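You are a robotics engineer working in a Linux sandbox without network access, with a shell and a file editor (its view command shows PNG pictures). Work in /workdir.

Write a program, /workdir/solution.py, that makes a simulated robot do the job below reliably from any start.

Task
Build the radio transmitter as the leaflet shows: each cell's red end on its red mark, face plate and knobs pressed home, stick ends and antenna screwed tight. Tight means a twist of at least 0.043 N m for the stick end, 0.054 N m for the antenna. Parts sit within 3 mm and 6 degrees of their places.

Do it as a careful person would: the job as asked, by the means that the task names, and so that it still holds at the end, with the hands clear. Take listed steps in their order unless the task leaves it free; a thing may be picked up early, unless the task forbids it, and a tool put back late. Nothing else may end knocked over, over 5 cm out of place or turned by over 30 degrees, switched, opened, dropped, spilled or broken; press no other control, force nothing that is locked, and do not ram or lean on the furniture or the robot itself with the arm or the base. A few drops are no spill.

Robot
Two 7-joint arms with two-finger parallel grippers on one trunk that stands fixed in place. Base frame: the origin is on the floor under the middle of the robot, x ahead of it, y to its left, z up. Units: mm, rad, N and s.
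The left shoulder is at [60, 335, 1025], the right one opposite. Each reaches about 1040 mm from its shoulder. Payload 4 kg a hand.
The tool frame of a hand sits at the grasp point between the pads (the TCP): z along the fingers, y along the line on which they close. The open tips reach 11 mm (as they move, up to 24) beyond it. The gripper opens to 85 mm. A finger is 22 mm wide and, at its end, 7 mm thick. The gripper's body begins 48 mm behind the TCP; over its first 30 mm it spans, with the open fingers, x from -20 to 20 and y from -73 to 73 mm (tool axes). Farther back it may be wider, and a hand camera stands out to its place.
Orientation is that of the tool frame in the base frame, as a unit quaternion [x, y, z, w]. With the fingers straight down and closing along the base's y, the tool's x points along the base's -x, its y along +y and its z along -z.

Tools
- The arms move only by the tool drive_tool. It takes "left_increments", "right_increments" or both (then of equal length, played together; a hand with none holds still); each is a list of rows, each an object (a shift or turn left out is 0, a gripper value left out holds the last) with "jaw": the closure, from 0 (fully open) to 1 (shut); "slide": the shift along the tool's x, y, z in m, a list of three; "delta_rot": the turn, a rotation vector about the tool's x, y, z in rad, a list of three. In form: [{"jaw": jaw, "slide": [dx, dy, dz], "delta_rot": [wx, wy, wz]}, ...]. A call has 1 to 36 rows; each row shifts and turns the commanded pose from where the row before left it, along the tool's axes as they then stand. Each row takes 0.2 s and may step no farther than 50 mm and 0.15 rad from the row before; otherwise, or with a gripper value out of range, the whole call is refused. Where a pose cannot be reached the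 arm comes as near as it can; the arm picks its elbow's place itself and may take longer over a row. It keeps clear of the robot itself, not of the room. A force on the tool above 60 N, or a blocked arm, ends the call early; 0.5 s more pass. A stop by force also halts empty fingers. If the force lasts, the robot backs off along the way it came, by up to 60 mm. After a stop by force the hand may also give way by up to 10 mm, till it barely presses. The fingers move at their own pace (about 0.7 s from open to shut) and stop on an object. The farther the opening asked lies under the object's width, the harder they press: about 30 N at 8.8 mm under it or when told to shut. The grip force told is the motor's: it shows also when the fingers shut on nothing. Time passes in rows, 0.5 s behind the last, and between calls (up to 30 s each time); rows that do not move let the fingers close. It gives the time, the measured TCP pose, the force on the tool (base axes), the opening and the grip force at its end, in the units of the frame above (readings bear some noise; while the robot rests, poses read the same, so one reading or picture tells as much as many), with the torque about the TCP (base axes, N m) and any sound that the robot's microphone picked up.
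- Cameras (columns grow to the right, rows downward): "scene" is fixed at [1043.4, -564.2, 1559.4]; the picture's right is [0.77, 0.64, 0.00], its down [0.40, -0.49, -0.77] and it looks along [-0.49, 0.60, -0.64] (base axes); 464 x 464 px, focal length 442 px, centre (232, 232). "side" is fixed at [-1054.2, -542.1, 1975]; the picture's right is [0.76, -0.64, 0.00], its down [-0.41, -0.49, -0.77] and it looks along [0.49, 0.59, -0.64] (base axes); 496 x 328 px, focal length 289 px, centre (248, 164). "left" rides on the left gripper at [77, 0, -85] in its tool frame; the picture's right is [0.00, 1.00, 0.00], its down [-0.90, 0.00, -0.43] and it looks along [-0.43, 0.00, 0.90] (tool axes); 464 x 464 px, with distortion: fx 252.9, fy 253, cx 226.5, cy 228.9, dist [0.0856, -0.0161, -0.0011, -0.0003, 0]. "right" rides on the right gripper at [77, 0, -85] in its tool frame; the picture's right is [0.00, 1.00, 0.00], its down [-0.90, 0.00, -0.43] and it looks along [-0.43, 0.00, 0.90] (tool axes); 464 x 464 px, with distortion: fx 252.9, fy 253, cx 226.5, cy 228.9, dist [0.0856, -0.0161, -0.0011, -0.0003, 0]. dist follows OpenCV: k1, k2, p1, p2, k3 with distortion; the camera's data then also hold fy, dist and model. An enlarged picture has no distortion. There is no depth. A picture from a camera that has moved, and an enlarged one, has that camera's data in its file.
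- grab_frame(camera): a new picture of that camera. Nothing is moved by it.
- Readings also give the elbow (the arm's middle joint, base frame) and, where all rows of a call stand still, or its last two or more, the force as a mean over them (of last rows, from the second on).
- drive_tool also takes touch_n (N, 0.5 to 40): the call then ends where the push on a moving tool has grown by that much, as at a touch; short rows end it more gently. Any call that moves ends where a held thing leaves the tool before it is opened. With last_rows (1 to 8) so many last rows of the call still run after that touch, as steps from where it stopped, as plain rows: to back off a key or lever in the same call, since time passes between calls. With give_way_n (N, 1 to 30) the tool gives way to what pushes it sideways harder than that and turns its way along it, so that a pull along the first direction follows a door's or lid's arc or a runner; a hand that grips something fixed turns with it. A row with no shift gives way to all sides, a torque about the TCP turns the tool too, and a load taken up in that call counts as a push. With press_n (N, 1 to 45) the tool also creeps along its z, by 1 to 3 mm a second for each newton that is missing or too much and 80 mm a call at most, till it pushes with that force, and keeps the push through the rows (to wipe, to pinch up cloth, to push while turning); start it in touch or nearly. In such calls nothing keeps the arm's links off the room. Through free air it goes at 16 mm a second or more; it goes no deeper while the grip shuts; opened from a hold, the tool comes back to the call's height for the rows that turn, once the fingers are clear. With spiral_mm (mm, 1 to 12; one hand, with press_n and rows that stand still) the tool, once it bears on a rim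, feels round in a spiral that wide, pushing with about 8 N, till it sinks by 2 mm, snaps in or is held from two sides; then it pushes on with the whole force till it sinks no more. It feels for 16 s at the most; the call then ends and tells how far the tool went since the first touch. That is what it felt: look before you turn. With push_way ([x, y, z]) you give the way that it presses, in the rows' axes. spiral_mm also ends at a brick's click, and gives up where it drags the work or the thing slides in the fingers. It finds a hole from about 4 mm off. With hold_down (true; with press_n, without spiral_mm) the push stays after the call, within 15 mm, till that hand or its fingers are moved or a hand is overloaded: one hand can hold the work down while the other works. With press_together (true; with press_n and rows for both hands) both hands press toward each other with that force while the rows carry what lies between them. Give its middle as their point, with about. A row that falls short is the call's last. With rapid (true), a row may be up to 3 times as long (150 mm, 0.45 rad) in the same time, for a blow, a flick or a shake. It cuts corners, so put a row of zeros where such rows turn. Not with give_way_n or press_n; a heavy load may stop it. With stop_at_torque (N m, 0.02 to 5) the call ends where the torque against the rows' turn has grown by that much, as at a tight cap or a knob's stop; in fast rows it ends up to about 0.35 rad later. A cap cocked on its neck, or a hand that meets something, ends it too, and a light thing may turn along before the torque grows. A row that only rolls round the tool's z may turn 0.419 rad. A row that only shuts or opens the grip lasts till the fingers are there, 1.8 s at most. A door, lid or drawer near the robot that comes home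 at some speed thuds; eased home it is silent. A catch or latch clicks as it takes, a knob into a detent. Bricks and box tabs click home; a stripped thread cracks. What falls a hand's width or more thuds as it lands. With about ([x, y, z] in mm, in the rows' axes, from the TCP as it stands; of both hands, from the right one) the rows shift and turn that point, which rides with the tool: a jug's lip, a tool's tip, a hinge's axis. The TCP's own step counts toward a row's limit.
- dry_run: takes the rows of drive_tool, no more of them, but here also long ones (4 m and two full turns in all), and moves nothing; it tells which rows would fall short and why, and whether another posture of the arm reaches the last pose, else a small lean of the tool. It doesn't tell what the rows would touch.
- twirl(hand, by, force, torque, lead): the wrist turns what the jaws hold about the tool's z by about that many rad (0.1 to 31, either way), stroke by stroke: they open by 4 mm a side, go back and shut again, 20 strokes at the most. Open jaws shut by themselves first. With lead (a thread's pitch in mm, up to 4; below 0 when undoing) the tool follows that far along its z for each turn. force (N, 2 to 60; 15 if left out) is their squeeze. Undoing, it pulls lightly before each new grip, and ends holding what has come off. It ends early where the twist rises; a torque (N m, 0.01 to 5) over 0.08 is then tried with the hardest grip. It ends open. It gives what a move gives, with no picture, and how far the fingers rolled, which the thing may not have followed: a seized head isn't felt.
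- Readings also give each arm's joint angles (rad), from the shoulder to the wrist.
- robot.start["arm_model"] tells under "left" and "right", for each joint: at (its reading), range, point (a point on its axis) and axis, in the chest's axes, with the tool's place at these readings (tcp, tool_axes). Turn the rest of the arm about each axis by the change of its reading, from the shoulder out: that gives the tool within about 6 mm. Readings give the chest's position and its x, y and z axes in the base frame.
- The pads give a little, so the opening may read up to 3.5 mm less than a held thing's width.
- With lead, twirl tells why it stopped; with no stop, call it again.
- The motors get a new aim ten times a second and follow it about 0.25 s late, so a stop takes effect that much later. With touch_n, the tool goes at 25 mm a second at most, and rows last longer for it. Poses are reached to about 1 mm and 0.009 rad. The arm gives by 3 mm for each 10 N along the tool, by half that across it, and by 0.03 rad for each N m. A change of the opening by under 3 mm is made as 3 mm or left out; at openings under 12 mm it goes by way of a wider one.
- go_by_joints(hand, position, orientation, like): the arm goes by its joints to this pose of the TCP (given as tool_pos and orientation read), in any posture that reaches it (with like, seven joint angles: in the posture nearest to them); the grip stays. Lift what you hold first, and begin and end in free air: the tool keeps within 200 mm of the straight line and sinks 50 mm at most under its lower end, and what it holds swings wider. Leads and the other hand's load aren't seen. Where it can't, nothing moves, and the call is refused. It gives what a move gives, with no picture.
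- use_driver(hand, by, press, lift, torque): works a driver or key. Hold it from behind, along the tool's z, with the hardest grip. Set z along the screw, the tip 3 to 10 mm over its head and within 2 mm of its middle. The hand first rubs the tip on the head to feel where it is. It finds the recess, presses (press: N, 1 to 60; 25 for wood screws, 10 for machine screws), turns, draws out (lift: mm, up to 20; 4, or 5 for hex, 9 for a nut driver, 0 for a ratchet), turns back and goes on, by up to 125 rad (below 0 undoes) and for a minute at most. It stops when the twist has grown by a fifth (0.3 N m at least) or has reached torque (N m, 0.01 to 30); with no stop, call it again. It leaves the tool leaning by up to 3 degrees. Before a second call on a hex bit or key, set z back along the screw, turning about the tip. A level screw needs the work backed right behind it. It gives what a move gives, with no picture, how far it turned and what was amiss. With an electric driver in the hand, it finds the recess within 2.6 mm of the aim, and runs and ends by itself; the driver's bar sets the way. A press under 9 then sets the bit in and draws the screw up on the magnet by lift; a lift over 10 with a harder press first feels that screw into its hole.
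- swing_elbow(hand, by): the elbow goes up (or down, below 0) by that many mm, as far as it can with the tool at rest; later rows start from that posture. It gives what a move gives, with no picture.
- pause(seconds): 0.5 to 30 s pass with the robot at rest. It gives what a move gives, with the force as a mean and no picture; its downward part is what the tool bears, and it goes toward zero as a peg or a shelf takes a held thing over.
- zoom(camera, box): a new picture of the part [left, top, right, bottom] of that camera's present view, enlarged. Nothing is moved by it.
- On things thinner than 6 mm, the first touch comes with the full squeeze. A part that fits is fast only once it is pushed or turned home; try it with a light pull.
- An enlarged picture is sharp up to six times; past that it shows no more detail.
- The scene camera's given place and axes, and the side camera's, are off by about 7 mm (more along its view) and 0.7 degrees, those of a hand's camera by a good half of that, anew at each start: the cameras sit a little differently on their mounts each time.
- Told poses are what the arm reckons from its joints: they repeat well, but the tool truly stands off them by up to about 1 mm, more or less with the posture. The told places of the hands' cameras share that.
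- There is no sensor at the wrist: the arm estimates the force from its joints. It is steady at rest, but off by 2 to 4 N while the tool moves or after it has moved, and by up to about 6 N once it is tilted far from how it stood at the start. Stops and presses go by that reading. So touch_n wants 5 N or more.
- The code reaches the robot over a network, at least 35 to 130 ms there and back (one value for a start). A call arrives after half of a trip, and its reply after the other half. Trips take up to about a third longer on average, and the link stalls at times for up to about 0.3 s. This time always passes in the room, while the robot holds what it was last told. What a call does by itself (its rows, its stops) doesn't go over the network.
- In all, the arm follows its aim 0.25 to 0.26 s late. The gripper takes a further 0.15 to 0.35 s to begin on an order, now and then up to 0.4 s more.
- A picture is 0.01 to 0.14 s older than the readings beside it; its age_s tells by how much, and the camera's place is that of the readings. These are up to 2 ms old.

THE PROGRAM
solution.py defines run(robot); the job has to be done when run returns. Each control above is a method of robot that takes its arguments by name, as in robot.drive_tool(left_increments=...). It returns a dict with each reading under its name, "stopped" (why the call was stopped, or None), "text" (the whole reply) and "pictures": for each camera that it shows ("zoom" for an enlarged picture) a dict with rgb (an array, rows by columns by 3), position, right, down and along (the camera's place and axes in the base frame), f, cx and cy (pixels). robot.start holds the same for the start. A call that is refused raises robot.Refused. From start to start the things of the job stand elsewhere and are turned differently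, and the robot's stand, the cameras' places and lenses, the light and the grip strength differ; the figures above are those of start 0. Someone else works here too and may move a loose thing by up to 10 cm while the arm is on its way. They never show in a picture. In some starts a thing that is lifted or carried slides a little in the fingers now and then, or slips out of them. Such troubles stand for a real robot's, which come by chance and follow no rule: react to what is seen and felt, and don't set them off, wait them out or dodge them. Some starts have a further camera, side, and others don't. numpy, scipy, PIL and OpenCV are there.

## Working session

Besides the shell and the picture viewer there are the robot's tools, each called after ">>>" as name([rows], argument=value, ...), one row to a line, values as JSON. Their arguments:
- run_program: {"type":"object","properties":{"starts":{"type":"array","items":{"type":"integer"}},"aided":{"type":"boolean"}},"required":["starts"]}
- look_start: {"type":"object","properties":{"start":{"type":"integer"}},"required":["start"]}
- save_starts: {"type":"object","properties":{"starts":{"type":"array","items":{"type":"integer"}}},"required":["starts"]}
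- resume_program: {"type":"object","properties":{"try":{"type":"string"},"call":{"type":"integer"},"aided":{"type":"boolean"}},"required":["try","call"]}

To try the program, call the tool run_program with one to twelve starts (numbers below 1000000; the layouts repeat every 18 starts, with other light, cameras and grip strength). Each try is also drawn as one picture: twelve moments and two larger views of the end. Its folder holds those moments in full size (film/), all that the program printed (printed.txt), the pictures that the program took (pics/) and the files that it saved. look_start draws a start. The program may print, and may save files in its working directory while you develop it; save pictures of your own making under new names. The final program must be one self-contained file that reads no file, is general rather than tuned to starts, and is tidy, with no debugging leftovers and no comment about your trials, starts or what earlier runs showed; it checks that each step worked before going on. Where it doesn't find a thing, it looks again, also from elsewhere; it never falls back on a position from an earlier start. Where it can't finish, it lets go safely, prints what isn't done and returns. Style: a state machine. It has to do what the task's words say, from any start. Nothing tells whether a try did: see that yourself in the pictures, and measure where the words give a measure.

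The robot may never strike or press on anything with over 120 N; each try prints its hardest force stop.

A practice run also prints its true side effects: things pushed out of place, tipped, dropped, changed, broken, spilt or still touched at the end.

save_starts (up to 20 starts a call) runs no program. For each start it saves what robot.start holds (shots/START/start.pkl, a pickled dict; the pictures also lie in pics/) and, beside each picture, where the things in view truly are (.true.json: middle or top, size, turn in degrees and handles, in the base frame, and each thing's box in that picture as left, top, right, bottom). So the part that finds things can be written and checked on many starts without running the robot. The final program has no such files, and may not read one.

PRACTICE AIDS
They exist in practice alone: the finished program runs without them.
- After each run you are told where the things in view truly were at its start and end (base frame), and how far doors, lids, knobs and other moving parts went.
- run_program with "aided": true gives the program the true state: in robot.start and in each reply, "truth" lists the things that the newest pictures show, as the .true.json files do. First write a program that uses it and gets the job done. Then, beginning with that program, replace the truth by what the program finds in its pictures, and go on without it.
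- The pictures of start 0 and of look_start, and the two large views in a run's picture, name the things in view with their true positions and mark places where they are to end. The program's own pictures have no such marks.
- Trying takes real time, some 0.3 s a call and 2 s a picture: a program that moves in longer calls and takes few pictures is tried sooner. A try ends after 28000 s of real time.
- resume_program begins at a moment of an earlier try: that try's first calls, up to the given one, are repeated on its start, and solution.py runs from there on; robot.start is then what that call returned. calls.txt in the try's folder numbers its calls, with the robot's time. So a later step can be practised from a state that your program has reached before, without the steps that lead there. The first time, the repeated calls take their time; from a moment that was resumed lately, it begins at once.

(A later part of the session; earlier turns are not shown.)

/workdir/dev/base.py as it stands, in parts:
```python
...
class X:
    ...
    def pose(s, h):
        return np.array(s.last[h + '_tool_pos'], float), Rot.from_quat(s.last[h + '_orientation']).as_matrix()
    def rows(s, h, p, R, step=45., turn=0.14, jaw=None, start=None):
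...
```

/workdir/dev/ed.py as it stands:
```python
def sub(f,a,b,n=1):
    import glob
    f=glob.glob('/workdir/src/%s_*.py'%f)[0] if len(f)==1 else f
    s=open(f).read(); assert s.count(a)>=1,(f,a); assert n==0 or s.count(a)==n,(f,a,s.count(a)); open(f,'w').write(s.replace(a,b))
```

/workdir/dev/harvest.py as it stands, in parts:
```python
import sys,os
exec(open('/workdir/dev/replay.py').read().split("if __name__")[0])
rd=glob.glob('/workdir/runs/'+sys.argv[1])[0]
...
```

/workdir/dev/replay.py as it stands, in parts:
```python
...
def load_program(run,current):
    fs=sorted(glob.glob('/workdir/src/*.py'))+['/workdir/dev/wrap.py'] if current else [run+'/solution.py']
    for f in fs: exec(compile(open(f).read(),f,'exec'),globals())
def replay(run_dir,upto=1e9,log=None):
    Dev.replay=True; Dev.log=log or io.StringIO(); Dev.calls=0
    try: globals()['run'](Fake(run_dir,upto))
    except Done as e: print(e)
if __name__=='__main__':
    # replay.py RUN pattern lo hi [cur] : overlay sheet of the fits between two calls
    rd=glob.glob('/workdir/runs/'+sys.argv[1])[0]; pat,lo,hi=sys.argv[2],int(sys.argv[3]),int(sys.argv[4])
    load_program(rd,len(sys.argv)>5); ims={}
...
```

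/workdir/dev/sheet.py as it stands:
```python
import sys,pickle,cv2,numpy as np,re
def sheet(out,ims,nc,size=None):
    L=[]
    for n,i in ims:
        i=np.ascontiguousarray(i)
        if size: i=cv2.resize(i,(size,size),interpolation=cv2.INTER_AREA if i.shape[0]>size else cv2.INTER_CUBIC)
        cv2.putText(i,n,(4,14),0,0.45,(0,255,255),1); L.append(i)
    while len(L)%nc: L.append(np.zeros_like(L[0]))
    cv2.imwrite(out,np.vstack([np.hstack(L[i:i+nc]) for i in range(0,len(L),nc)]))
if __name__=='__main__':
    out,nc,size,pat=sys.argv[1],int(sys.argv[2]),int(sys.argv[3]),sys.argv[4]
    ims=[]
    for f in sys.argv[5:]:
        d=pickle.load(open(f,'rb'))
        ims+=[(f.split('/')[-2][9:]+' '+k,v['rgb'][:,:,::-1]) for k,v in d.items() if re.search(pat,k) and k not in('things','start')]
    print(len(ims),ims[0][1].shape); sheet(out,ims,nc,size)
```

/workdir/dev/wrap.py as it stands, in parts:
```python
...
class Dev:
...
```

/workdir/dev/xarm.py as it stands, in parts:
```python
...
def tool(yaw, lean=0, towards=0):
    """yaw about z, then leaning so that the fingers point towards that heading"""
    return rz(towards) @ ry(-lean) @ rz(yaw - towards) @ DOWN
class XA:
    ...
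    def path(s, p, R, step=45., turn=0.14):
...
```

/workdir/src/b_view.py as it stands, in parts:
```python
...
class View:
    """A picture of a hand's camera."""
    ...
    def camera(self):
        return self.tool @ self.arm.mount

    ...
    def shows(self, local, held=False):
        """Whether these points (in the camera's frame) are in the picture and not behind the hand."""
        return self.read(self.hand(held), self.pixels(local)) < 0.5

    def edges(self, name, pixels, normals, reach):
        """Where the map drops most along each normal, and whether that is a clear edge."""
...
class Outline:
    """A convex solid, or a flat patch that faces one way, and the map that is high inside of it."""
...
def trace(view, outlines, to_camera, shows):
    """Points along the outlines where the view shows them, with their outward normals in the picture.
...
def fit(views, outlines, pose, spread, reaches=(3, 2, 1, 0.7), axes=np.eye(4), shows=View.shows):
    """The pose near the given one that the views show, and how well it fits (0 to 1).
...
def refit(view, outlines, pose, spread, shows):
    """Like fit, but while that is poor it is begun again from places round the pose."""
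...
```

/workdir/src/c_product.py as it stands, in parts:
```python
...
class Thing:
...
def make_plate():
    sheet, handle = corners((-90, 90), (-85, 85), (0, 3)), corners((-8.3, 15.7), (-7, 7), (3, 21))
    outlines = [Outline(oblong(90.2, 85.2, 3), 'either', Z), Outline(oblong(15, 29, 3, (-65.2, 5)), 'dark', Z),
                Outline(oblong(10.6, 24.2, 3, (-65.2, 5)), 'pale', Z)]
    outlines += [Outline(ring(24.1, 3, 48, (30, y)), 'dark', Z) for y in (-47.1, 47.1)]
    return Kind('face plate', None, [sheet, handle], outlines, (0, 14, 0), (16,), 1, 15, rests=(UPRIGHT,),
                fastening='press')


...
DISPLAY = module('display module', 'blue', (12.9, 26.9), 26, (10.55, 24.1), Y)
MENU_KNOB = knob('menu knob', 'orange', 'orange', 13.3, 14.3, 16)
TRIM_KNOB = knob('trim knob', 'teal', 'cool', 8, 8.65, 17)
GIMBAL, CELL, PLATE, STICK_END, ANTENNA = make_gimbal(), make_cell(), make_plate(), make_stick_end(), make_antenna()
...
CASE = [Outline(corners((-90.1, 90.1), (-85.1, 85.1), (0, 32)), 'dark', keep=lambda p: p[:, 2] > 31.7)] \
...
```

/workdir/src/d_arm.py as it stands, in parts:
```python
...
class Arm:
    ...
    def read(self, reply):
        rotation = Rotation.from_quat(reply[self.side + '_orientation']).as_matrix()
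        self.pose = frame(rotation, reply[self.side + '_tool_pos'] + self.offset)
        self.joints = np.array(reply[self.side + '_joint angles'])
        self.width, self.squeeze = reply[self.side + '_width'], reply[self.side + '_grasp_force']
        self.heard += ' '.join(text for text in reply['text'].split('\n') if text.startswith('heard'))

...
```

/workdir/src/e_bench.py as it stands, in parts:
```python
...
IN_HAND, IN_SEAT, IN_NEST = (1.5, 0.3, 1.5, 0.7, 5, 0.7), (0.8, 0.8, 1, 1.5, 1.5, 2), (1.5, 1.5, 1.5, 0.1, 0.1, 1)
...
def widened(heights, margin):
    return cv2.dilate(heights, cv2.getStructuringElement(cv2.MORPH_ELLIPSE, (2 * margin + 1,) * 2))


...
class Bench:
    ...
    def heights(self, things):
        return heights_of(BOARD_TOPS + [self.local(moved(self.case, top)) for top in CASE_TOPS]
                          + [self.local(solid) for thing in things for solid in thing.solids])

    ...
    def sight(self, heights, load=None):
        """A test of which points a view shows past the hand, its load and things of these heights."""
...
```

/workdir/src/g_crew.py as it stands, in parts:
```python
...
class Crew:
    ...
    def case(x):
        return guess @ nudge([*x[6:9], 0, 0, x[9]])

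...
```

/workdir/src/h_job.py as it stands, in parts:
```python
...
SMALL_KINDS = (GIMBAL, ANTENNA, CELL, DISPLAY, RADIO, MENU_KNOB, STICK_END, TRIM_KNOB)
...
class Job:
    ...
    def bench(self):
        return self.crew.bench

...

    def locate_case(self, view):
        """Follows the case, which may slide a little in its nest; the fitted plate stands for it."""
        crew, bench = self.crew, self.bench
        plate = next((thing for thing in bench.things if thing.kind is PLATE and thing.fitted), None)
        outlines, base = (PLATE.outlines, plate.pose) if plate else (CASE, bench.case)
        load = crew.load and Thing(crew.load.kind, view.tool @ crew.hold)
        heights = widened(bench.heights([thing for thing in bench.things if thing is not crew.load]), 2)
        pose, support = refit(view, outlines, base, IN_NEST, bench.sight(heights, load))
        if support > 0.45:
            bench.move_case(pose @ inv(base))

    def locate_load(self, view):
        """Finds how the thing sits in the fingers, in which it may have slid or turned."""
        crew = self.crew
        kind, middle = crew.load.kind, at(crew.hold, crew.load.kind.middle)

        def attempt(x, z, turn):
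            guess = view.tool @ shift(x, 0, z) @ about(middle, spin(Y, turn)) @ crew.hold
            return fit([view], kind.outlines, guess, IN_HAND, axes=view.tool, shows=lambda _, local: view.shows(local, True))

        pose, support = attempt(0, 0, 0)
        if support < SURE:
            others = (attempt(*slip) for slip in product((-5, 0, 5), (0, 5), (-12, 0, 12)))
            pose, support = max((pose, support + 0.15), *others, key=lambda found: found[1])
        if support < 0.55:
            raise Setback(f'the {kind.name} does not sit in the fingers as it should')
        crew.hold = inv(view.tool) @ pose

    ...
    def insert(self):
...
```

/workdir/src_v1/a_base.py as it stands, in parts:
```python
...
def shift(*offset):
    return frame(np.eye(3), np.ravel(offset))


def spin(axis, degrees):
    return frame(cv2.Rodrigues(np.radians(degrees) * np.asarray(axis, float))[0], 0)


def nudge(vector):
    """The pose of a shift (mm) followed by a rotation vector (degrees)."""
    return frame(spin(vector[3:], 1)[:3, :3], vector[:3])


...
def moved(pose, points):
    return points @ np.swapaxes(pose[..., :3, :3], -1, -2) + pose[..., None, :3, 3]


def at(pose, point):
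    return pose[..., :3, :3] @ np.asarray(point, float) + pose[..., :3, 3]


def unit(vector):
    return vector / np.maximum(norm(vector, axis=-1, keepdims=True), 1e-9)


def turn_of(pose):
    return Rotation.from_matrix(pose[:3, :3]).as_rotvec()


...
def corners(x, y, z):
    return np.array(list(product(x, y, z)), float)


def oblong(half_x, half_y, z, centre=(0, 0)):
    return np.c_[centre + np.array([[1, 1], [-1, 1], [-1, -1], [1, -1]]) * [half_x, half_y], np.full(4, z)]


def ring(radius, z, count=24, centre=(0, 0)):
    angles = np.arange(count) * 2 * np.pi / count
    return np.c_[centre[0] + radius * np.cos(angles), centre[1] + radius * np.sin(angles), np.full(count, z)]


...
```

View /workdir/v/a.png

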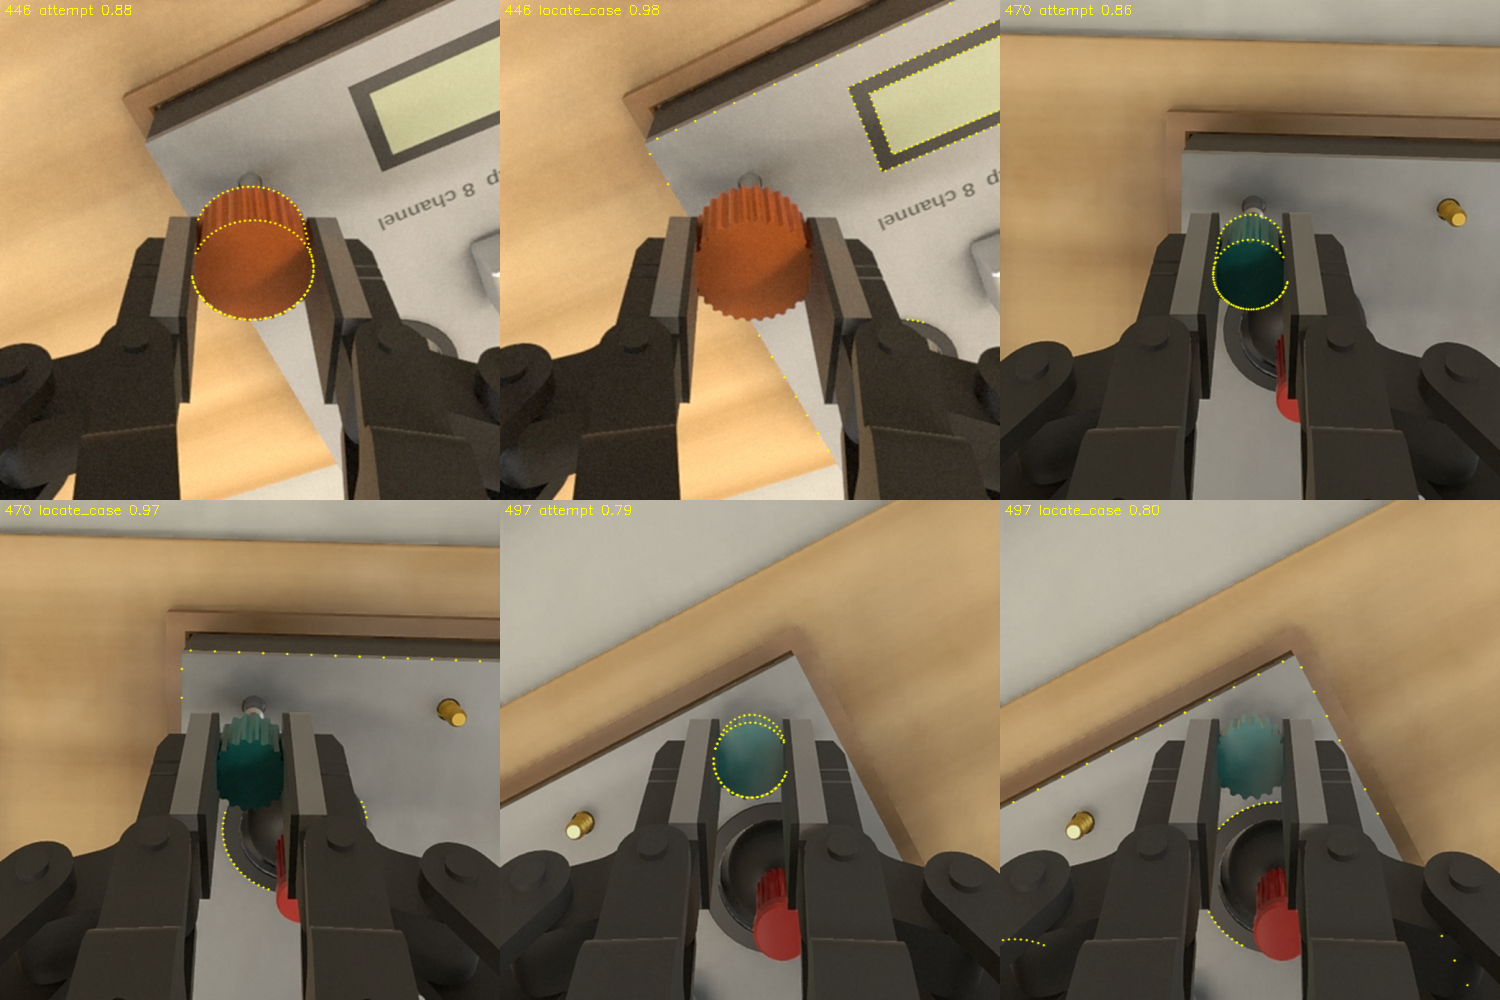

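```bash
cd /workdir && cat > dev/h2.py <<'E'
# harvest the views of locate_case / attempt / seated with the truth at that time
import sys,pickle,glob,types
sys.argv=[sys.argv[0]]+sys.argv[1:]
exec(open('/workdir/dev/replay.py').read().split("if __name__")[0])
rd='/workdir/runs/'+sys.argv[1]
load_program(rd,False)
out=[]
def pack(view):
    a=view.arm
    return dict(rgb=cv2.imencode('.png',view.rgb.astype(np.uint8))[1],tool=view.tool,f=view.f,centre=view.centre,width=view.width,mount=a.mount,balance=a.balance,side=a.side)
def state(s):
    return dict(case=s.bench.case.copy(),board=s.bench.board.copy(),things=[(t.kind.name,t.pose.copy(),t.fitted,t is s.crew.load) for t in s.bench.things],hold=s.crew.hold,truth=Dev.truth,call=Dev.calls,step=s.step.kind.name,seat=s.step.seat)
def hookm(name):
    f=getattr(Job,name)
    def g(s,view,*a):
        e=dict(who=name,view=pack(view),**state(s))
        if a: e['of']=(a[0].kind.name,a[0].seat)
        out.append(e)
        try: return f(s,view,*a)
        finally: e['after']=dict(case=s.bench.case.copy(),hold=s.crew.hold)
    setattr(Job,name,g)
for n in('locate_case','locate_load','seated'): hookm(n)
try: replay(rd)
except SystemError: pass
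pickle.dump(out,open('/workdir/bench/h2_%s.pkl'%sys.argv[1],'wb')); print(sys.argv[1],len(out))
E
nproc; (for s in 41 42 43 44 45 46; do python dev/h2.py 023_start$s; done) > /tmp/h1.txt 2>&1 & (for s in 47 48 49 51 52 53; do python dev/h2.py 023_start$s; done) > /tmp/h2.txt 2>&1; wait; cat /tmp/h1.txt /tmp/h2.txt | tail -30
```

```text
2
023_start47 36
pick: the fingers did not close on the display module
inspect: the display module is not where it was
pick: the fingers did not close on the stick end
carry: a move was refused: it found no way there; nothing moved
pick: the right arm stopped in row 1 (right hand): the held thing left the tool; the commanded pose is now the measured one
pick: the right arm stopped in row 1 (right hand): the held thing left the tool; the commanded pose is now the measured one
inspect: the stick end is not where it was
pick: the fingers did not close on the stick end
023_start48 34
check: the radio module does not seem to be in its place
The transmitter is built.
023_start49 66
insert: the face plate does not go in
pick: the fingers did not close on the stick end
press: the trim knob does not snap in
inspect: the trim knob is not where it was
inspect: the antenna is not where it was
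The transmitter is built.
023_start51 80
The transmitter is built.
023_start52 65
check: the face plate does not seem to be in its place
inspect: the radio module is not where it was
survey: the radio module is not to be seen
survey: the radio module is not to be seen
survey: the radio module is not to be seen
survey: the radio module is not to be seen
Not fitted: radio module, cell, cell, display module, face plate, stick end, stick end, menu knob, trim knob, trim knob, antenna
023_start53 36
```

```bash
cd /workdir && cat > dev/lib.py <<'E'
import glob,pickle,types,sys
for f in sorted(glob.glob('/workdir/src/*.py')): exec(compile(open(f).read(),f,'exec'),globals())
sys.path.insert(0,'/workdir/dev')
from sheet import sheet
np.set_printoptions(precision=2, suppress=True, linewidth=220)
KINDS={k.name:k for k in SMALL_KINDS+(PLATE,)}
def unpack(d):
    v=View.__new__(View); v.arm=types.SimpleNamespace(mount=d['mount'],balance=d['balance'],side=d['side'])
    v.rgb=cv2.imdecode(d['rgb'],1).astype(np.float32); v.tool,v.f,v.centre,v.width=d['tool'],d['f'],d['centre'],d['width']; v.maps,v.hands={},{}
    return v
def entries(pat='023*'):
    for f in sorted(glob.glob('/workdir/bench/h2_%s.pkl'%pat)):
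        for e in pickle.load(open(f,'rb')):
            e['run']=f.split('start')[1][:-4]; yield e
def bench_of(e):
    b=Bench(e['board']); b.case=e['case']; load=None
    for n,p,fit_,held in e['things']:
        t=Thing(KINDS[n],p,fit_); b.things.append(t)
        if held: load=t
    return b,load
def truth(e,name,near=None):
    c=[t for t in e['truth'] if name in t['name']]
    return c and (c[0] if near is None else min(c,key=lambda t:norm(t['centre']-near)))
def show(v,outlines=(),pose=None,shows=None,k=1.5):
    im=cv2.resize(np.ascontiguousarray((255*(v.rgb/255)**0.8).astype(np.uint8)[:,:,::-1]),None,fx=k,fy=k,interpolation=cv2.INTER_CUBIC)
    if outlines:
        for _,P,px,n in trace(v,outlines,inv(v.camera)@pose,shows or View.shows):
            for p in px: cv2.circle(im,tuple(((p+0.5)*k*16-8).astype(int).tolist()),18,(0,255,255),-1,cv2.LINE_AA,4)
    return im
E
cat > dev/t30.py <<'E'
exec(open('/workdir/dev/lib.py').read())
from scipy.optimize import least_squares
obs=[]
for e in entries():
    b,load=bench_of(e)
    plate=[t for t in b.things if t.kind is PLATE and t.fitted]
    if e['who']=='locate_case' and plate or e['who']=='seated' and e['of'][0]=='face plate':
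        v=unpack(e['view']); tc=truth(e,'case') 
        base=b.case@shift(0,0,32); base[2,3]=784
        ld=load and Thing(load.kind,v.tool@e['hold'])
        sh=b.sight(widened(b.heights([t for t in b.things if t is not load]),2),ld)
        pose,s=fit([v],PLATE.outlines,base,(1.5,1.5,1.5,.1,.1,1),shows=sh)
        if s<0.75: continue
        tr=trace(v,PLATE.outlines,inv(v.camera)@pose,sh); rows=[]
        for o,P,px,n in tr:
            sc=v.f/moved(inv(v.camera)@pose,P)[:,2].mean()
            ed,cl=v.edges(o.look,px,n,max(1.0*sc,2))
            rows.append(([i for i,q in enumerate(PLATE.outlines) if q is o][0],P[cl],ed[cl],n[cl]/sc))
        tp=truth(e,'face plate')
        obs.append((v,pose,rows,e['run'],e['call'],tp['centre'],tc and tc['centre'],e['board'][2,3],e['step']))
print(len(obs))
for o in obs[::4]:
    v=o[0]; print(o[3],o[4],o[8],'est',o[1][:3,3],'true',o[5],o[6],'boardz %.1f'%o[7],'cam',v.camera[:3,3]-o[1][:3,3],[ (r[0],len(r[1])) for r in o[2]])
print(np.mean([o[1][:3,3]-o[5] for o in obs],0),np.std([o[1][:3,3]-o[5] for o in obs],0))
pickle.dump([(o[0].camera,o[0].f,o[0].centre,*o[1:]) for o in obs],open('/tmp/plateobs.pkl','wb'))
E
python dev/t30.py
```

```text
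135
41 410 face plate est [685.22  44.31 785.1 ] true [686.0, 44.0, 795.0] [686.0, 44.0, 775.0] boardz 751.9 cam [ 60.5   62.83 199.89] [(0, 75), (1, 47), (2, 37), (3, 51), (4, 64)]
41 529 stick end est [682.76  44.96 785.33] true [684.0, 44.0, 795.0] [684.0, 44.0, 775.0] boardz 751.9 cam [ 25.97 -88.11 185.57] [(0, 31), (1, 30), (2, 18), (3, 12), (4, 54)]
41 619 menu knob est [683.64  43.88 785.  ] true [684.0, 44.0, 795.0] [684.0, 44.0, 775.0] boardz 751.9 cam [-17.41  -6.63 146.29] [(0, 11), (1, 40), (2, 40), (3, 9)]
41 702 antenna est [684.68  44.11 784.88] true [686.0, 44.0, 795.0] [686.0, 44.0, 775.0] boardz 751.9 cam [ 92.88   6.16 244.08] [(0, 29), (3, 35), (4, 51)]
42 295 face plate est [685.76  45.65 785.71] true [686.0, 46.0, 795.0] [686.0, 46.0, 775.0] boardz 752.3 cam [ -2.03 -88.77 199.43] [(0, 73), (1, 47), (2, 37), (3, 62), (4, 46)]
42 417 stick end est [684.9   44.38 784.97] true [684.0, 44.0, 795.0] [684.0, 44.0, 775.0] boardz 752.3 cam [ 25.04 -89.02 189.19] [(0, 31), (1, 28), (2, 9), (3, 12), (4, 54)]
42 586 antenna est [686.07  44.53 785.25] true [685.0, 45.0, 795.0] [685.0, 45.0, 775.0] boardz 752.3 cam [ 93.14   9.99 244.05] [(0, 41), (1, 0), (3, 4), (4, 30)]
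42 640 antenna est [686.06  45.25 785.49] true [685.0, 45.0, 795.0] [685.0, 45.0, 775.0] boardz 752.3 cam [ -3.08  61.51 286.  ] [(0, 70), (1, 68), (2, 54), (3, 54), (4, 70)]
43 386 stick end est [683.65  43.07 784.64] true [685.0, 44.0, 795.0] [685.0, 44.0, 775.0] boardz 751.7 cam [ 79.35  69.05 183.8 ] [(0, 33), (1, 25), (2, 25), (3, 34), (4, 70)]
43 497 menu knob est [684.84  44.61 785.23] true [685.0, 44.0, 795.0] [685.0, 44.0, 775.0] boardz 751.7 cam [-72.46 -85.8  170.34] [(0, 14), (1, 44), (2, 54), (3, 22)]
43 644 antenna est [685.55  43.17 784.68] true [686.0, 44.0, 795.0] [686.0, 44.0, 775.0] boardz 751.7 cam [ 98.07   7.06 245.11] [(0, 30), (3, 32), (4, 47)]
44 290 stick end est [684.59  44.52 785.12] true [685.0, 44.0, 795.0] [685.0, 44.0, 775.0] boardz 751.5 cam [-98.44  11.09  96.23] [(0, 7), (4, 61)]
44 399 stick end est [684.3   44.23 784.49] true [684.0, 44.0, 795.0] [684.0, 44.0, 775.0] boardz 751.5 cam [ 40.01   7.3  186.4 ] [(0, 22), (1, 4), (3, 59), (4, 18)]
44 529 trim knob est [684.64  44.6  784.58] true [686.0, 44.0, 795.0] [686.0, 44.0, 775.0] boardz 751.5 cam [ 88.69 -76.89 166.74] [(0, 15), (3, 10), (4, 1)]
44 611 antenna est [685.94  44.6  784.48] true [686.0, 44.0, 795.0] [686.0, 44.0, 775.0] boardz 751.5 cam [ -1.39  60.54 287.08] [(0, 70), (1, 68), (2, 54), (3, 55), (4, 70)]
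45 336 stick end est [685.94  44.85 785.88] true [686.0, 45.0, 795.0] [686.0, 45.0, 775.0] boardz 751.8 cam [ 75.99  78.83 187.87] [(0, 31), (1, 17), (2, 16), (3, 25), (4, 69)]
45 446 menu knob est [686.19  44.62 785.21] true [686.0, 44.0, 795.0] [686.0, 44.0, 775.0] boardz 751.8 cam [-134.91  -35.39  147.34] [(0, 24), (1, 50), (2, 53), (3, 4)]
45 571 antenna est [685.58  45.35 785.78] true [686.0, 46.0, 795.0] [686.0, 46.0, 775.0] boardz 751.8 cam [100.4    8.3  251.79] [(0, 28), (3, 33), (4, 53)]
46 263 stick end est [685.19  43.03 785.39] true [685.0, 44.0, 795.0] [685.0, 44.0, 775.0] boardz 751.4 cam [ 35.64 187.2   74.31] [(0, 24), (1, 26), (2, 19), (4, 57)]
46 384 stick end est [683.29  44.42 784.41] true [684.0, 44.0, 795.0] [684.0, 44.0, 775.0] boardz 751.4 cam [ 26.71 -94.43 196.69] [(0, 20), (1, 35), (2, 26), (3, 12), (4, 57)]
46 499 trim knob est [683.23  43.64 785.13] true [684.0, 44.0, 795.0] [684.0, 44.0, 775.0] boardz 751.4 cam [ 87.66  72.19 185.91] [(0, 15), (3, 1), (4, 20)]
46 599 antenna est [684.78  44.29 784.83] true [685.0, 45.0, 795.0] [685.0, 45.0, 775.0] boardz 751.4 cam [ 90.52   6.27 251.38] [(0, 27), (3, 40), (4, 45)]
48 261 face plate est [687.18 -53.64 785.14] true [686.0, -55.0, 795.0] [686.0, -55.0, 775.0] boardz 752.5 cam [ -1.8   89.13 199.8 ] [(0, 74), (1, 51), (2, 40), (3, 46), (4, 62)]
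49 313 stick end est [684.4   -4.24 785.05] true [684.0, -4.0, 795.0] [684.0, -4.0, 775.0] boardz 751.9 cam [ 77.15  70.44 192.72] [(0, 27), (1, 30), (2, 31), (3, 34), (4, 67)]
49 442 menu knob est [685.06  -4.91 785.3 ] true [685.0, -5.0, 795.0] [685.0, -5.0, 775.0] boardz 751.9 cam [ 11.26 -70.51 154.08] [(0, 11), (1, 48), (2, 49)]
49 580 antenna est [686.28  -5.23 785.2 ] true [686.0, -5.0, 795.0] [686.0, -5.0, 775.0] boardz 751.9 cam [ 82.95  19.14 253.68] [(0, 25), (3, 38), (4, 80)]
51 279 face plate est [687.22  46.45 785.32] true [686.0, 46.0, 795.0] [686.0, 46.0, 775.0] boardz 752.5 cam [ 63.74  60.34 200.46] [(0, 80), (1, 44), (2, 35), (3, 51), (4, 63)]
51 405 stick end est [686.93  46.74 785.98] true [686.0, 46.0, 795.0] [686.0, 46.0, 775.0] boardz 752.5 cam [  20.41 -186.31   72.79] [(0, 19), (1, 12), (2, 4), (3, 29)]
51 497 menu knob est [686.96  45.53 785.78] true [685.0, 45.0, 795.0] [685.0, 45.0, 775.0] boardz 752.5 cam [ -8.23 -29.68 155.92] [(0, 13), (1, 55), (2, 62)]
51 673 antenna est [687.01  44.66 786.2 ] true [686.0, 45.0, 795.0] [686.0, 45.0, 775.0] boardz 752.5 cam [ 98.47   2.47 242.37] [(0, 30), (3, 31), (4, 50)]
52 236 face plate est [686.96  45.4  785.19] true [686.0, 45.0, 795.0] [686.0, 45.0, 775.0] boardz 751.8 cam [ 63.87  63.39 200.15] [(0, 77), (1, 47), (2, 37), (3, 51), (4, 63)]
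52 357 stick end est [685.61  46.42 785.67] true [686.0, 45.0, 795.0] [686.0, 45.0, 775.0] boardz 751.8 cam [  19.89 -190.79   75.84] [(0, 21), (1, 17), (2, 9), (3, 39)]
52 473 trim knob est [686.73  45.03 786.13] true [685.0, 45.0, 795.0] [685.0, 45.0, 775.0] boardz 751.8 cam [127.81  65.42 159.91] [(0, 17), (3, 6), (4, 11)]
52 581 antenna est [686.18  44.85 784.84] true [685.0, 45.0, 795.0] [685.0, 45.0, 775.0] boardz 751.8 cam [  0.93  62.61 287.51] [(0, 71), (1, 68), (2, 54), (3, 54), (4, 69)]
[ 0.01 -0.   -9.88] [0.86 0.57 0.53]
```

```bash
cd /workdir && cat > dev/t31.py <<'E'
exec(open('/workdir/dev/lib.py').read())
from scipy.optimize import least_squares
from scipy.sparse import lil_matrix
obs=pickle.load(open('/tmp/plateobs.pkl','rb'))
names='ztop hx hy r holex holey winx winy whx why ihx ihy zin zhole'.split()
def deform(i,P,m):
    z,hx,hy,r,hox,hoy,wx,wy,whx,why,ihx,ihy,zin,zh=m
    P=P.copy(); P[:,2]+=z
    if i==0: P[:,0]*=1+hx/90.2; P[:,1]*=1+hy/85.2
    if i in(1,2):
        c=np.array([-65.2,5]); k=(1+whx/15,1+why/29) if i==1 else (1+ihx/10.6,1+ihy/24.2)
        P[:,:2]=c+(P[:,:2]-c)*k+[wx,wy]
        if i==2: P[:,2]+=zin
    if i in(3,4):
        s=-1 if i==3 else 1; c=np.array([30,47.1*s]); P[:,:2]=c+(P[:,:2]-c)*(1+r/24.1)+[hox,s*hoy]; P[:,2]+=zh
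    return P
n=len(names)
def res(x,k):
    cam,f,c,pose,rows,run,call,tp,tc,bz,step=obs[k]
    p=pose.copy(); p[2,3]=bz+32; p=p@nudge([*x[n+4*k:n+4*k+3],0,0,x[n+4*k+3]])
    out=[[x[n+4*k+2]/0.5*0.3]]
    for i,P,ed,nn in rows:
        L=moved(inv(cam)@p,deform(i,P,x[:n])); out.append(((f*L[:,:2]/L[:,2:]+c-ed)*nn).sum(1)*0.5)
    return np.concatenate(out)
x0=np.zeros(n+4*len(obs)); sizes=[len(res(x0,k)) for k in range(len(obs))]
S=lil_matrix((sum(sizes),len(x0))); a=0
for k,s in enumerate(sizes): S[a:a+s,:n]=1; S[a:a+s,n+4*k:n+4*k+4]=1; a+=s
r=least_squares(lambda x:np.concatenate([res(x,k) for k in range(len(obs))]),x0,jac_sparsity=S,loss='soft_l1',f_scale=0.1,max_nfev=25)
print(dict(zip(names,r.x[:n].round(2))),np.median(abs(r.fun))*2)
print(r.x[n:].reshape(-1,4).mean(0),r.x[n:].reshape(-1,4).std(0))
E
time python dev/t31.py
```

```text
{'ztop': np.float64(1.5), 'hx': np.float64(-0.24), 'hy': np.float64(-0.2), 'r': np.float64(-0.03), 'holex': np.float64(-0.05), 'holey': np.float64(-0.11), 'winx': np.float64(0.13), 'winy': np.float64(-0.01), 'whx': np.float64(-0.03), 'why': np.float64(-0.03), 'ihx': np.float64(0.01), 'ihy': np.float64(-0.07), 'zin': np.float64(0.42), 'zhole': np.float64(0.42)} 0.04089533653726794
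[ 0.11  0.04  0.01 -0.  ] [0.14 0.22 0.42 0.06]
real	0m11.841s
user	0m15.439s
sys	0m0.098s
```

```bash
cd /workdir && cat > dev/edit1.py <<'E'
exec(open('/workdir/dev/ed.py').read())
sub('c','''    sheet, handle = corners((-90, 90), (-85, 85), (0, 3)), corners((-8.3, 15.7), (-7, 7), (3, 21))
    outlines = [Outline(oblong(90.2, 85.2, 3), 'either', Z), Outline(oblong(15, 29, 3, (-65.2, 5)), 'dark', Z),
                Outline(oblong(10.6, 24.2, 3, (-65.2, 5)), 'pale', Z)]
    outlines += [Outline(ring(24.1, 3, 48, (30, y)), 'dark', Z) for y in (-47.1, 47.1)]
''','''    sheet, handle = corners((-90, 90), (-85, 85), (0, 4.5)), corners((-8.3, 15.7), (-7, 7), (4.5, 21.5))
    outlines = [Outline(oblong(90, 85, 4.5), 'either', Z), Outline(oblong(15, 29, 4.5, (-65, 5)), 'dark', Z),
                Outline(oblong(10.6, 24.15, 4.9, (-65, 5)), 'pale', Z)]
    outlines += [Outline(ring(24.1, 4.9, 48, (30.05, y)), 'dark', Z) for y in (-47, 47)]
''')
E
python dev/edit1.py
cat > dev/t32.py <<'E'
exec(open('/workdir/dev/lib.py').read())
from collections import defaultdict
R=defaultdict(list)
for e in entries():
    if e['who']!='locate_load': continue
    b,load=bench_of(e); v=unpack(e['view']); k=load.kind
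    pre=v.tool@e['hold']
    pose,s=fit([v],k.outlines,pre,IN_HAND,axes=v.tool,shows=lambda _,l:v.shows(l,True))
    m0,m1=at(pre,k.middle),at(pose,k.middle); t=truth(e,k.name,m0)
    ray=unit(m0-v.camera[:3,3]); side=np.cross(v.tool[:3,1],ray)
    rot=np.degrees(turn_of(pose@inv(pre)))@v.tool[:3,1]
    R[k.name].append([s,(m1-m0)@ray,(m1-m0)@side,(m1-m0)@v.tool[:3,1],rot,*(m0-t['centre']),*(m1-t['centre'])])
print('sup ray side y rot | pre-true | post-true')
for k,r in R.items():
    r=np.array(r); r=r[r[:,0]>0.6]; md=np.median(r,0)
    print('%-15s'%k,len(r),md,'\n                  ',1.5*np.median(abs(r-md),0))
E
python dev/t32.py
```

```text
sup ray side y rot | pre-true | post-true
radio module    14 [ 0.84 -0.07 -0.41  0.02 -0.83  0.09 -0.14 -0.02  0.05 -0.26  0.2 ] 
                   [0.05 0.42 0.55 0.03 0.82 1.62 0.47 0.8  0.69 0.47 0.56]
stick gimbal    34 [ 0.87  0.03  0.01  0.   -0.38  0.17  0.49 -0.46  0.06  0.27 -0.39] 
                   [0.03 0.4  0.73 0.04 0.39 0.67 0.91 0.54 0.63 0.69 0.63]
antenna         5 [ 0.65  0.37  0.06 -0.16  0.36 -0.13  0.36  0.15 -0.15  0.39 -0.01] 
                   [0.06 0.44 0.26 0.27 0.27 0.33 0.05 0.36 0.31 0.3  0.15]
cell            26 [ 0.77 -0.55 -0.05 -0.06  0.17  0.03  0.34  0.03 -0.09  0.6   0.62] 
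                   [0.06 0.26 0.61 0.12 1.15 0.68 1.47 0.4  0.72 0.84 0.47]
display module  13 [ 1.    0.11 -0.37  0.01  0.42 -0.34  0.25  0.05 -0.36  0.22 -0.14] 
                   [0.   0.41 0.41 0.05 0.2  0.78 0.32 0.55 0.84 0.42 0.51]
face plate      13 [ 0.95  1.2   1.24 -0.02  0.03 -0.59 -0.28  1.33 -0.26 -0.26  0.16] 
                   [0.01 0.93 1.12 0.09 0.25 2.28 0.82 0.5  1.22 0.73 0.26]
stick end       32 [ 0.86  0.13 -0.13 -0.02  1.05  0.17 -0.09  0.23  0.16 -0.07 -0.09] 
                   [0.14 0.4  0.68 0.16 1.6  0.81 1.06 0.79 0.83 0.92 0.82]
menu knob       11 [ 0.87  1.11 -0.06  0.04 -0.04  0.02  0.09 -0.59 -0.42  0.1  -1.45] 
                   [0.03 0.44 0.43 0.08 0.4  1.44 0.63 0.84 1.27 0.98 0.46]
trim knob       29 [ 0.87  0.16 -0.01  0.02 -0.19 -0.02  0.25  0.   -0.07  0.11 -0.04] 
                   [0.06 0.22 0.91 0.11 0.72 1.84 0.83 0.45 1.39 0.61 0.73]
```

```bash
cd /workdir && python - <<'E'
exec(open('/workdir/dev/ed.py').read())
sub('c',"13.3, 14.3, 16)","13.3, 14.15, 16)")
E
cat > dev/t33.py <<'E'
exec(open('/workdir/dev/lib.py').read())
from collections import defaultdict
R=defaultdict(list); zs=float(sys.argv[1]); last=None
for e in entries():
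    if e['who']=='locate_load': last=e; continue
    if e['who']!='locate_case' or last is None or last['call']!=e['call']: continue
    b,load=bench_of(last); v=unpack(e['view']); k=load.kind
    pre=v.tool@last['hold']
    pose,s=fit([v],k.outlines,pre,IN_HAND,axes=v.tool,shows=lambda _,l:v.shows(l,True))
    if s<0.6: continue
    plate=[t for t in b.things if t.kind is PLATE and t.fitted]
    case=b.case.copy(); case[2,3]=b.board[2,3]
    outl,base=(PLATE.outlines,case@shift(0,0,32)) if plate else (CASE,case)
    sh=b.sight(widened(b.heights([t for t in b.things if t is not load]),2),Thing(k,pose))
    p,s2=refit(v,outl,base,(1.5,1.5,zs,.1,.1,1),sh)
    seat=p@inv(base)@case@e['seat']; m=at(pose,k.middle)
    t=truth(e,k.name,m); tc=truth(e,'case')
    if not tc: continue
    tseat=shift(*tc['centre'][:2],752)@spin(Z,tc['yaw']+90)@e['seat']
    el=m-t['centre']; ec=at(seat,k.middle)-at(tseat,k.middle)
    R[k.name].append([s2,*el,*ec,*(el-ec)])
print('sup | load err | seat err | rel')
for k,r in R.items():
    r=np.array(r); print('%-15s'%k,len(r),r.mean(0),'\n                  ',r.std(0), 'max rel',np.sort(norm(r[:,7:9],axis=1))[-3:])
E
python dev/t33.py 1.5; python dev/t33.py 0.4
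```

```text
sup | load err | seat err | rel
radio module    13 [ 0.69  0.02 -0.06  0.26 -0.34 -0.27 -0.56  0.36  0.21  0.82] 
                   [0.1  0.77 0.5  0.52 0.62 0.74 0.35 0.4  0.56 0.59] max rel [0.97 1.26 1.48]
stick gimbal    26 [ 0.84  0.1   0.28 -0.39  0.37  0.04 -0.2  -0.27  0.24 -0.18] 
                   [0.06 0.78 0.67 0.58 0.7  0.7  0.65 0.49 0.68 0.69] max rel [1.46 1.64 1.67]
cell            24 [ 0.78 -0.03  0.64  0.73  0.13 -0.15  0.19 -0.15  0.78  0.54] 
                   [0.09 0.58 1.13 0.57 0.62 0.6  0.48 0.31 0.92 0.83] max rel [1.69 2.66 2.8 ]
display module  12 [ 0.74 -0.23  0.21 -0.04 -0.26 -0.09 -0.27  0.02  0.3   0.23] 
                   [0.1  0.66 0.36 0.42 0.56 0.49 0.33 0.31 0.53 0.3 ] max rel [0.94 0.96 0.98]
stick end       18 [ 0.94 -0.19 -0.29  0.74 -0.43  0.12 -0.33  0.24 -0.41  1.07] 
                   [0.06 0.85 1.46 0.89 0.92 0.48 0.51 0.6  1.33 0.94] max rel [1.3  1.66 5.53]
menu knob       11 [ 0.99  0.07 -0.1  -0.83  0.52  0.33  0.03 -0.45 -0.42 -0.86] 
                   [0.01 1.13 0.71 0.63 0.85 0.84 0.41 1.02 1.07 0.52] max rel [1.87 1.97 2.04]
trim knob       25 [ 0.84 -0.25  0.16 -0.18  0.06 -0.03  0.18 -0.31  0.19 -0.36] 
                   [0.15 1.09 0.55 0.72 1.09 0.43 0.68 0.73 0.65 0.92] max rel [1.65 1.9  2.02]
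antenna         5 [ 0.67 -0.15  0.33 -0.17  0.    0.39 -0.28 -0.15 -0.06  0.11] 
                   [0.12 0.23 0.51 0.56 0.75 0.4  0.26 0.6  0.54 0.36] max rel [0.79 0.91 1.05]
sup | load err | seat err | rel
radio module    13 [ 0.69  0.02 -0.06  0.26 -0.29 -0.25 -0.45  0.31  0.19  0.71] 
                   [0.1  0.77 0.5  0.52 0.68 0.72 0.23 0.37 0.56 0.56] max rel [0.9  1.08 1.57]
stick gimbal    26 [ 0.83  0.1   0.28 -0.39  0.36  0.06 -0.1  -0.25  0.22 -0.28] 
                   [0.07 0.78 0.67 0.58 0.69 0.68 0.42 0.49 0.67 0.58] max rel [1.45 1.57 1.65]
cell            24 [ 0.79 -0.03  0.64  0.73  0.12 -0.13  0.1  -0.15  0.77  0.63] 
                   [0.1  0.58 1.13 0.57 0.62 0.67 0.31 0.31 0.84 0.66] max rel [1.72 1.82 2.73]
display module  12 [ 0.73 -0.23  0.21 -0.04 -0.25 -0.08 -0.24  0.01  0.29  0.2 ] 
                   [0.1  0.66 0.36 0.42 0.62 0.51 0.19 0.29 0.53 0.39] max rel [0.92 0.97 1.02]
stick end       18 [ 0.94 -0.19 -0.29  0.74 -0.43  0.13 -0.24  0.24 -0.42  0.99] 
                   [0.06 0.85 1.46 0.89 0.92 0.48 0.4  0.58 1.3  0.89] max rel [1.33 1.57 5.41]
menu knob       11 [ 0.99  0.07 -0.1  -0.83  0.48  0.34 -0.05 -0.41 -0.43 -0.78] 
                   [0.01 1.13 0.71 0.63 0.84 0.84 0.39 1.01 1.06 0.51] max rel [1.87 1.88 2.01]
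trim knob       25 [ 0.84 -0.25  0.16 -0.18  0.08  0.01  0.01 -0.33  0.15 -0.19] 
                   [0.15 1.09 0.55 0.72 1.06 0.51 0.43 0.66 0.61 0.72] max rel [1.43 1.79 2.2 ]
antenna         5 [ 0.67 -0.15  0.33 -0.17  0.01  0.38 -0.21 -0.16 -0.05  0.04] 
                   [0.12 0.23 0.51 0.56 0.76 0.39 0.3  0.61 0.54 0.31] max rel [0.8  0.94 1.04]
```

```bash
cd /workdir && for k in 'stick end' antenna; do echo "== $k"; for s in 41 42 43 44 45 46 48 49 51 52; do awk -v k="$k" '$0~"^INSERT.*"k{p=1;printf "%s: ",FILENAME;next} /^[A-Z]/{if(p)print "";p=0} p&&/touch=6|press=/{match($0,/e\[[^]]*\]/); e=substr($0,RSTART,RLENGTH); match($0,/(touch|press)=[0-9]+/); printf "%s %s | ",e,substr($0,RSTART,RLENGTH)}' runs/023_start$s/log.txt | cut -c15-; done; done
```

```text
== stick end
41/log.txt: e[0.2 0.2 2.2] touch=6 | 
41/log.txt: e[-0.7 -0.   0.6] touch=6 | 
42/log.txt: e[-0.3 -0.4  1.6] touch=6 | 
42/log.txt: e[0.  0.1 1.7] touch=6 | 
43/log.txt: e[0.7 0.1 1.8] touch=6 | 
43/log.txt: e[ 0.2 -0.2  0.9] touch=6 | 
44/log.txt: e[ 0.3 -0.  -0.2] touch=6 | 
44/log.txt: e[0.1 0.2 0.8] touch=6 | 
45/log.txt: e[ 0.4 -0.1  1.4] touch=6 | 
45/log.txt: e[0.1 0.2 0.6] touch=6 | 
46/log.txt: e[0.4 0.4 4.4] touch=6 | e[ 0.5 -0.  -0.4] press=8 | e[-1.  -4.8 -6.9] press=12 | 
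46/log.txt: e[0.3 0.  1.4] touch=6 | 
49/log.txt: e[0.1 0.2 0.8] touch=6 | 
49/log.txt: e[ 0.9 -0.6  1.2] touch=6 | 
51/log.txt: e[-0.4 -0.3  0.6] touch=6 | 
51/log.txt: e[ 0.3 -0.2  5.4] touch=6 | e[ 0.2  0.3 -0.3] press=8 | e[ 0.3 -3.1 -8. ] press=12 | 
52/log.txt: e[ 0.7 -0.3  1.2] touch=6 | 
52/log.txt: e[ 0.1 -0.5 -0.6] touch=6 | 
== antenna
41/log.txt: e[-0.6 -0.4 -0.7] touch=6 | 
42/log.txt: e[-0.1 -0.1  3.9] touch=6 | 
43/log.txt: e[ 0.  -0.2 -1. ] touch=6 | 
44/log.txt: e[-0.7  0.3 -0.7] touch=6 | 
45/log.txt: e[0.7 0.1 0. ] touch=6 | 
46/log.txt: e[-0.1  0.3 -1. ] touch=6 | 
49/log.txt: e[-0.6  0.3 -0.1] touch=6 | 
51/log.txt: e[-0.4 -0.  -0.2] touch=6 | 
52/log.txt: e[-0.7 -0.2 -0.5] touch=6 | 
```

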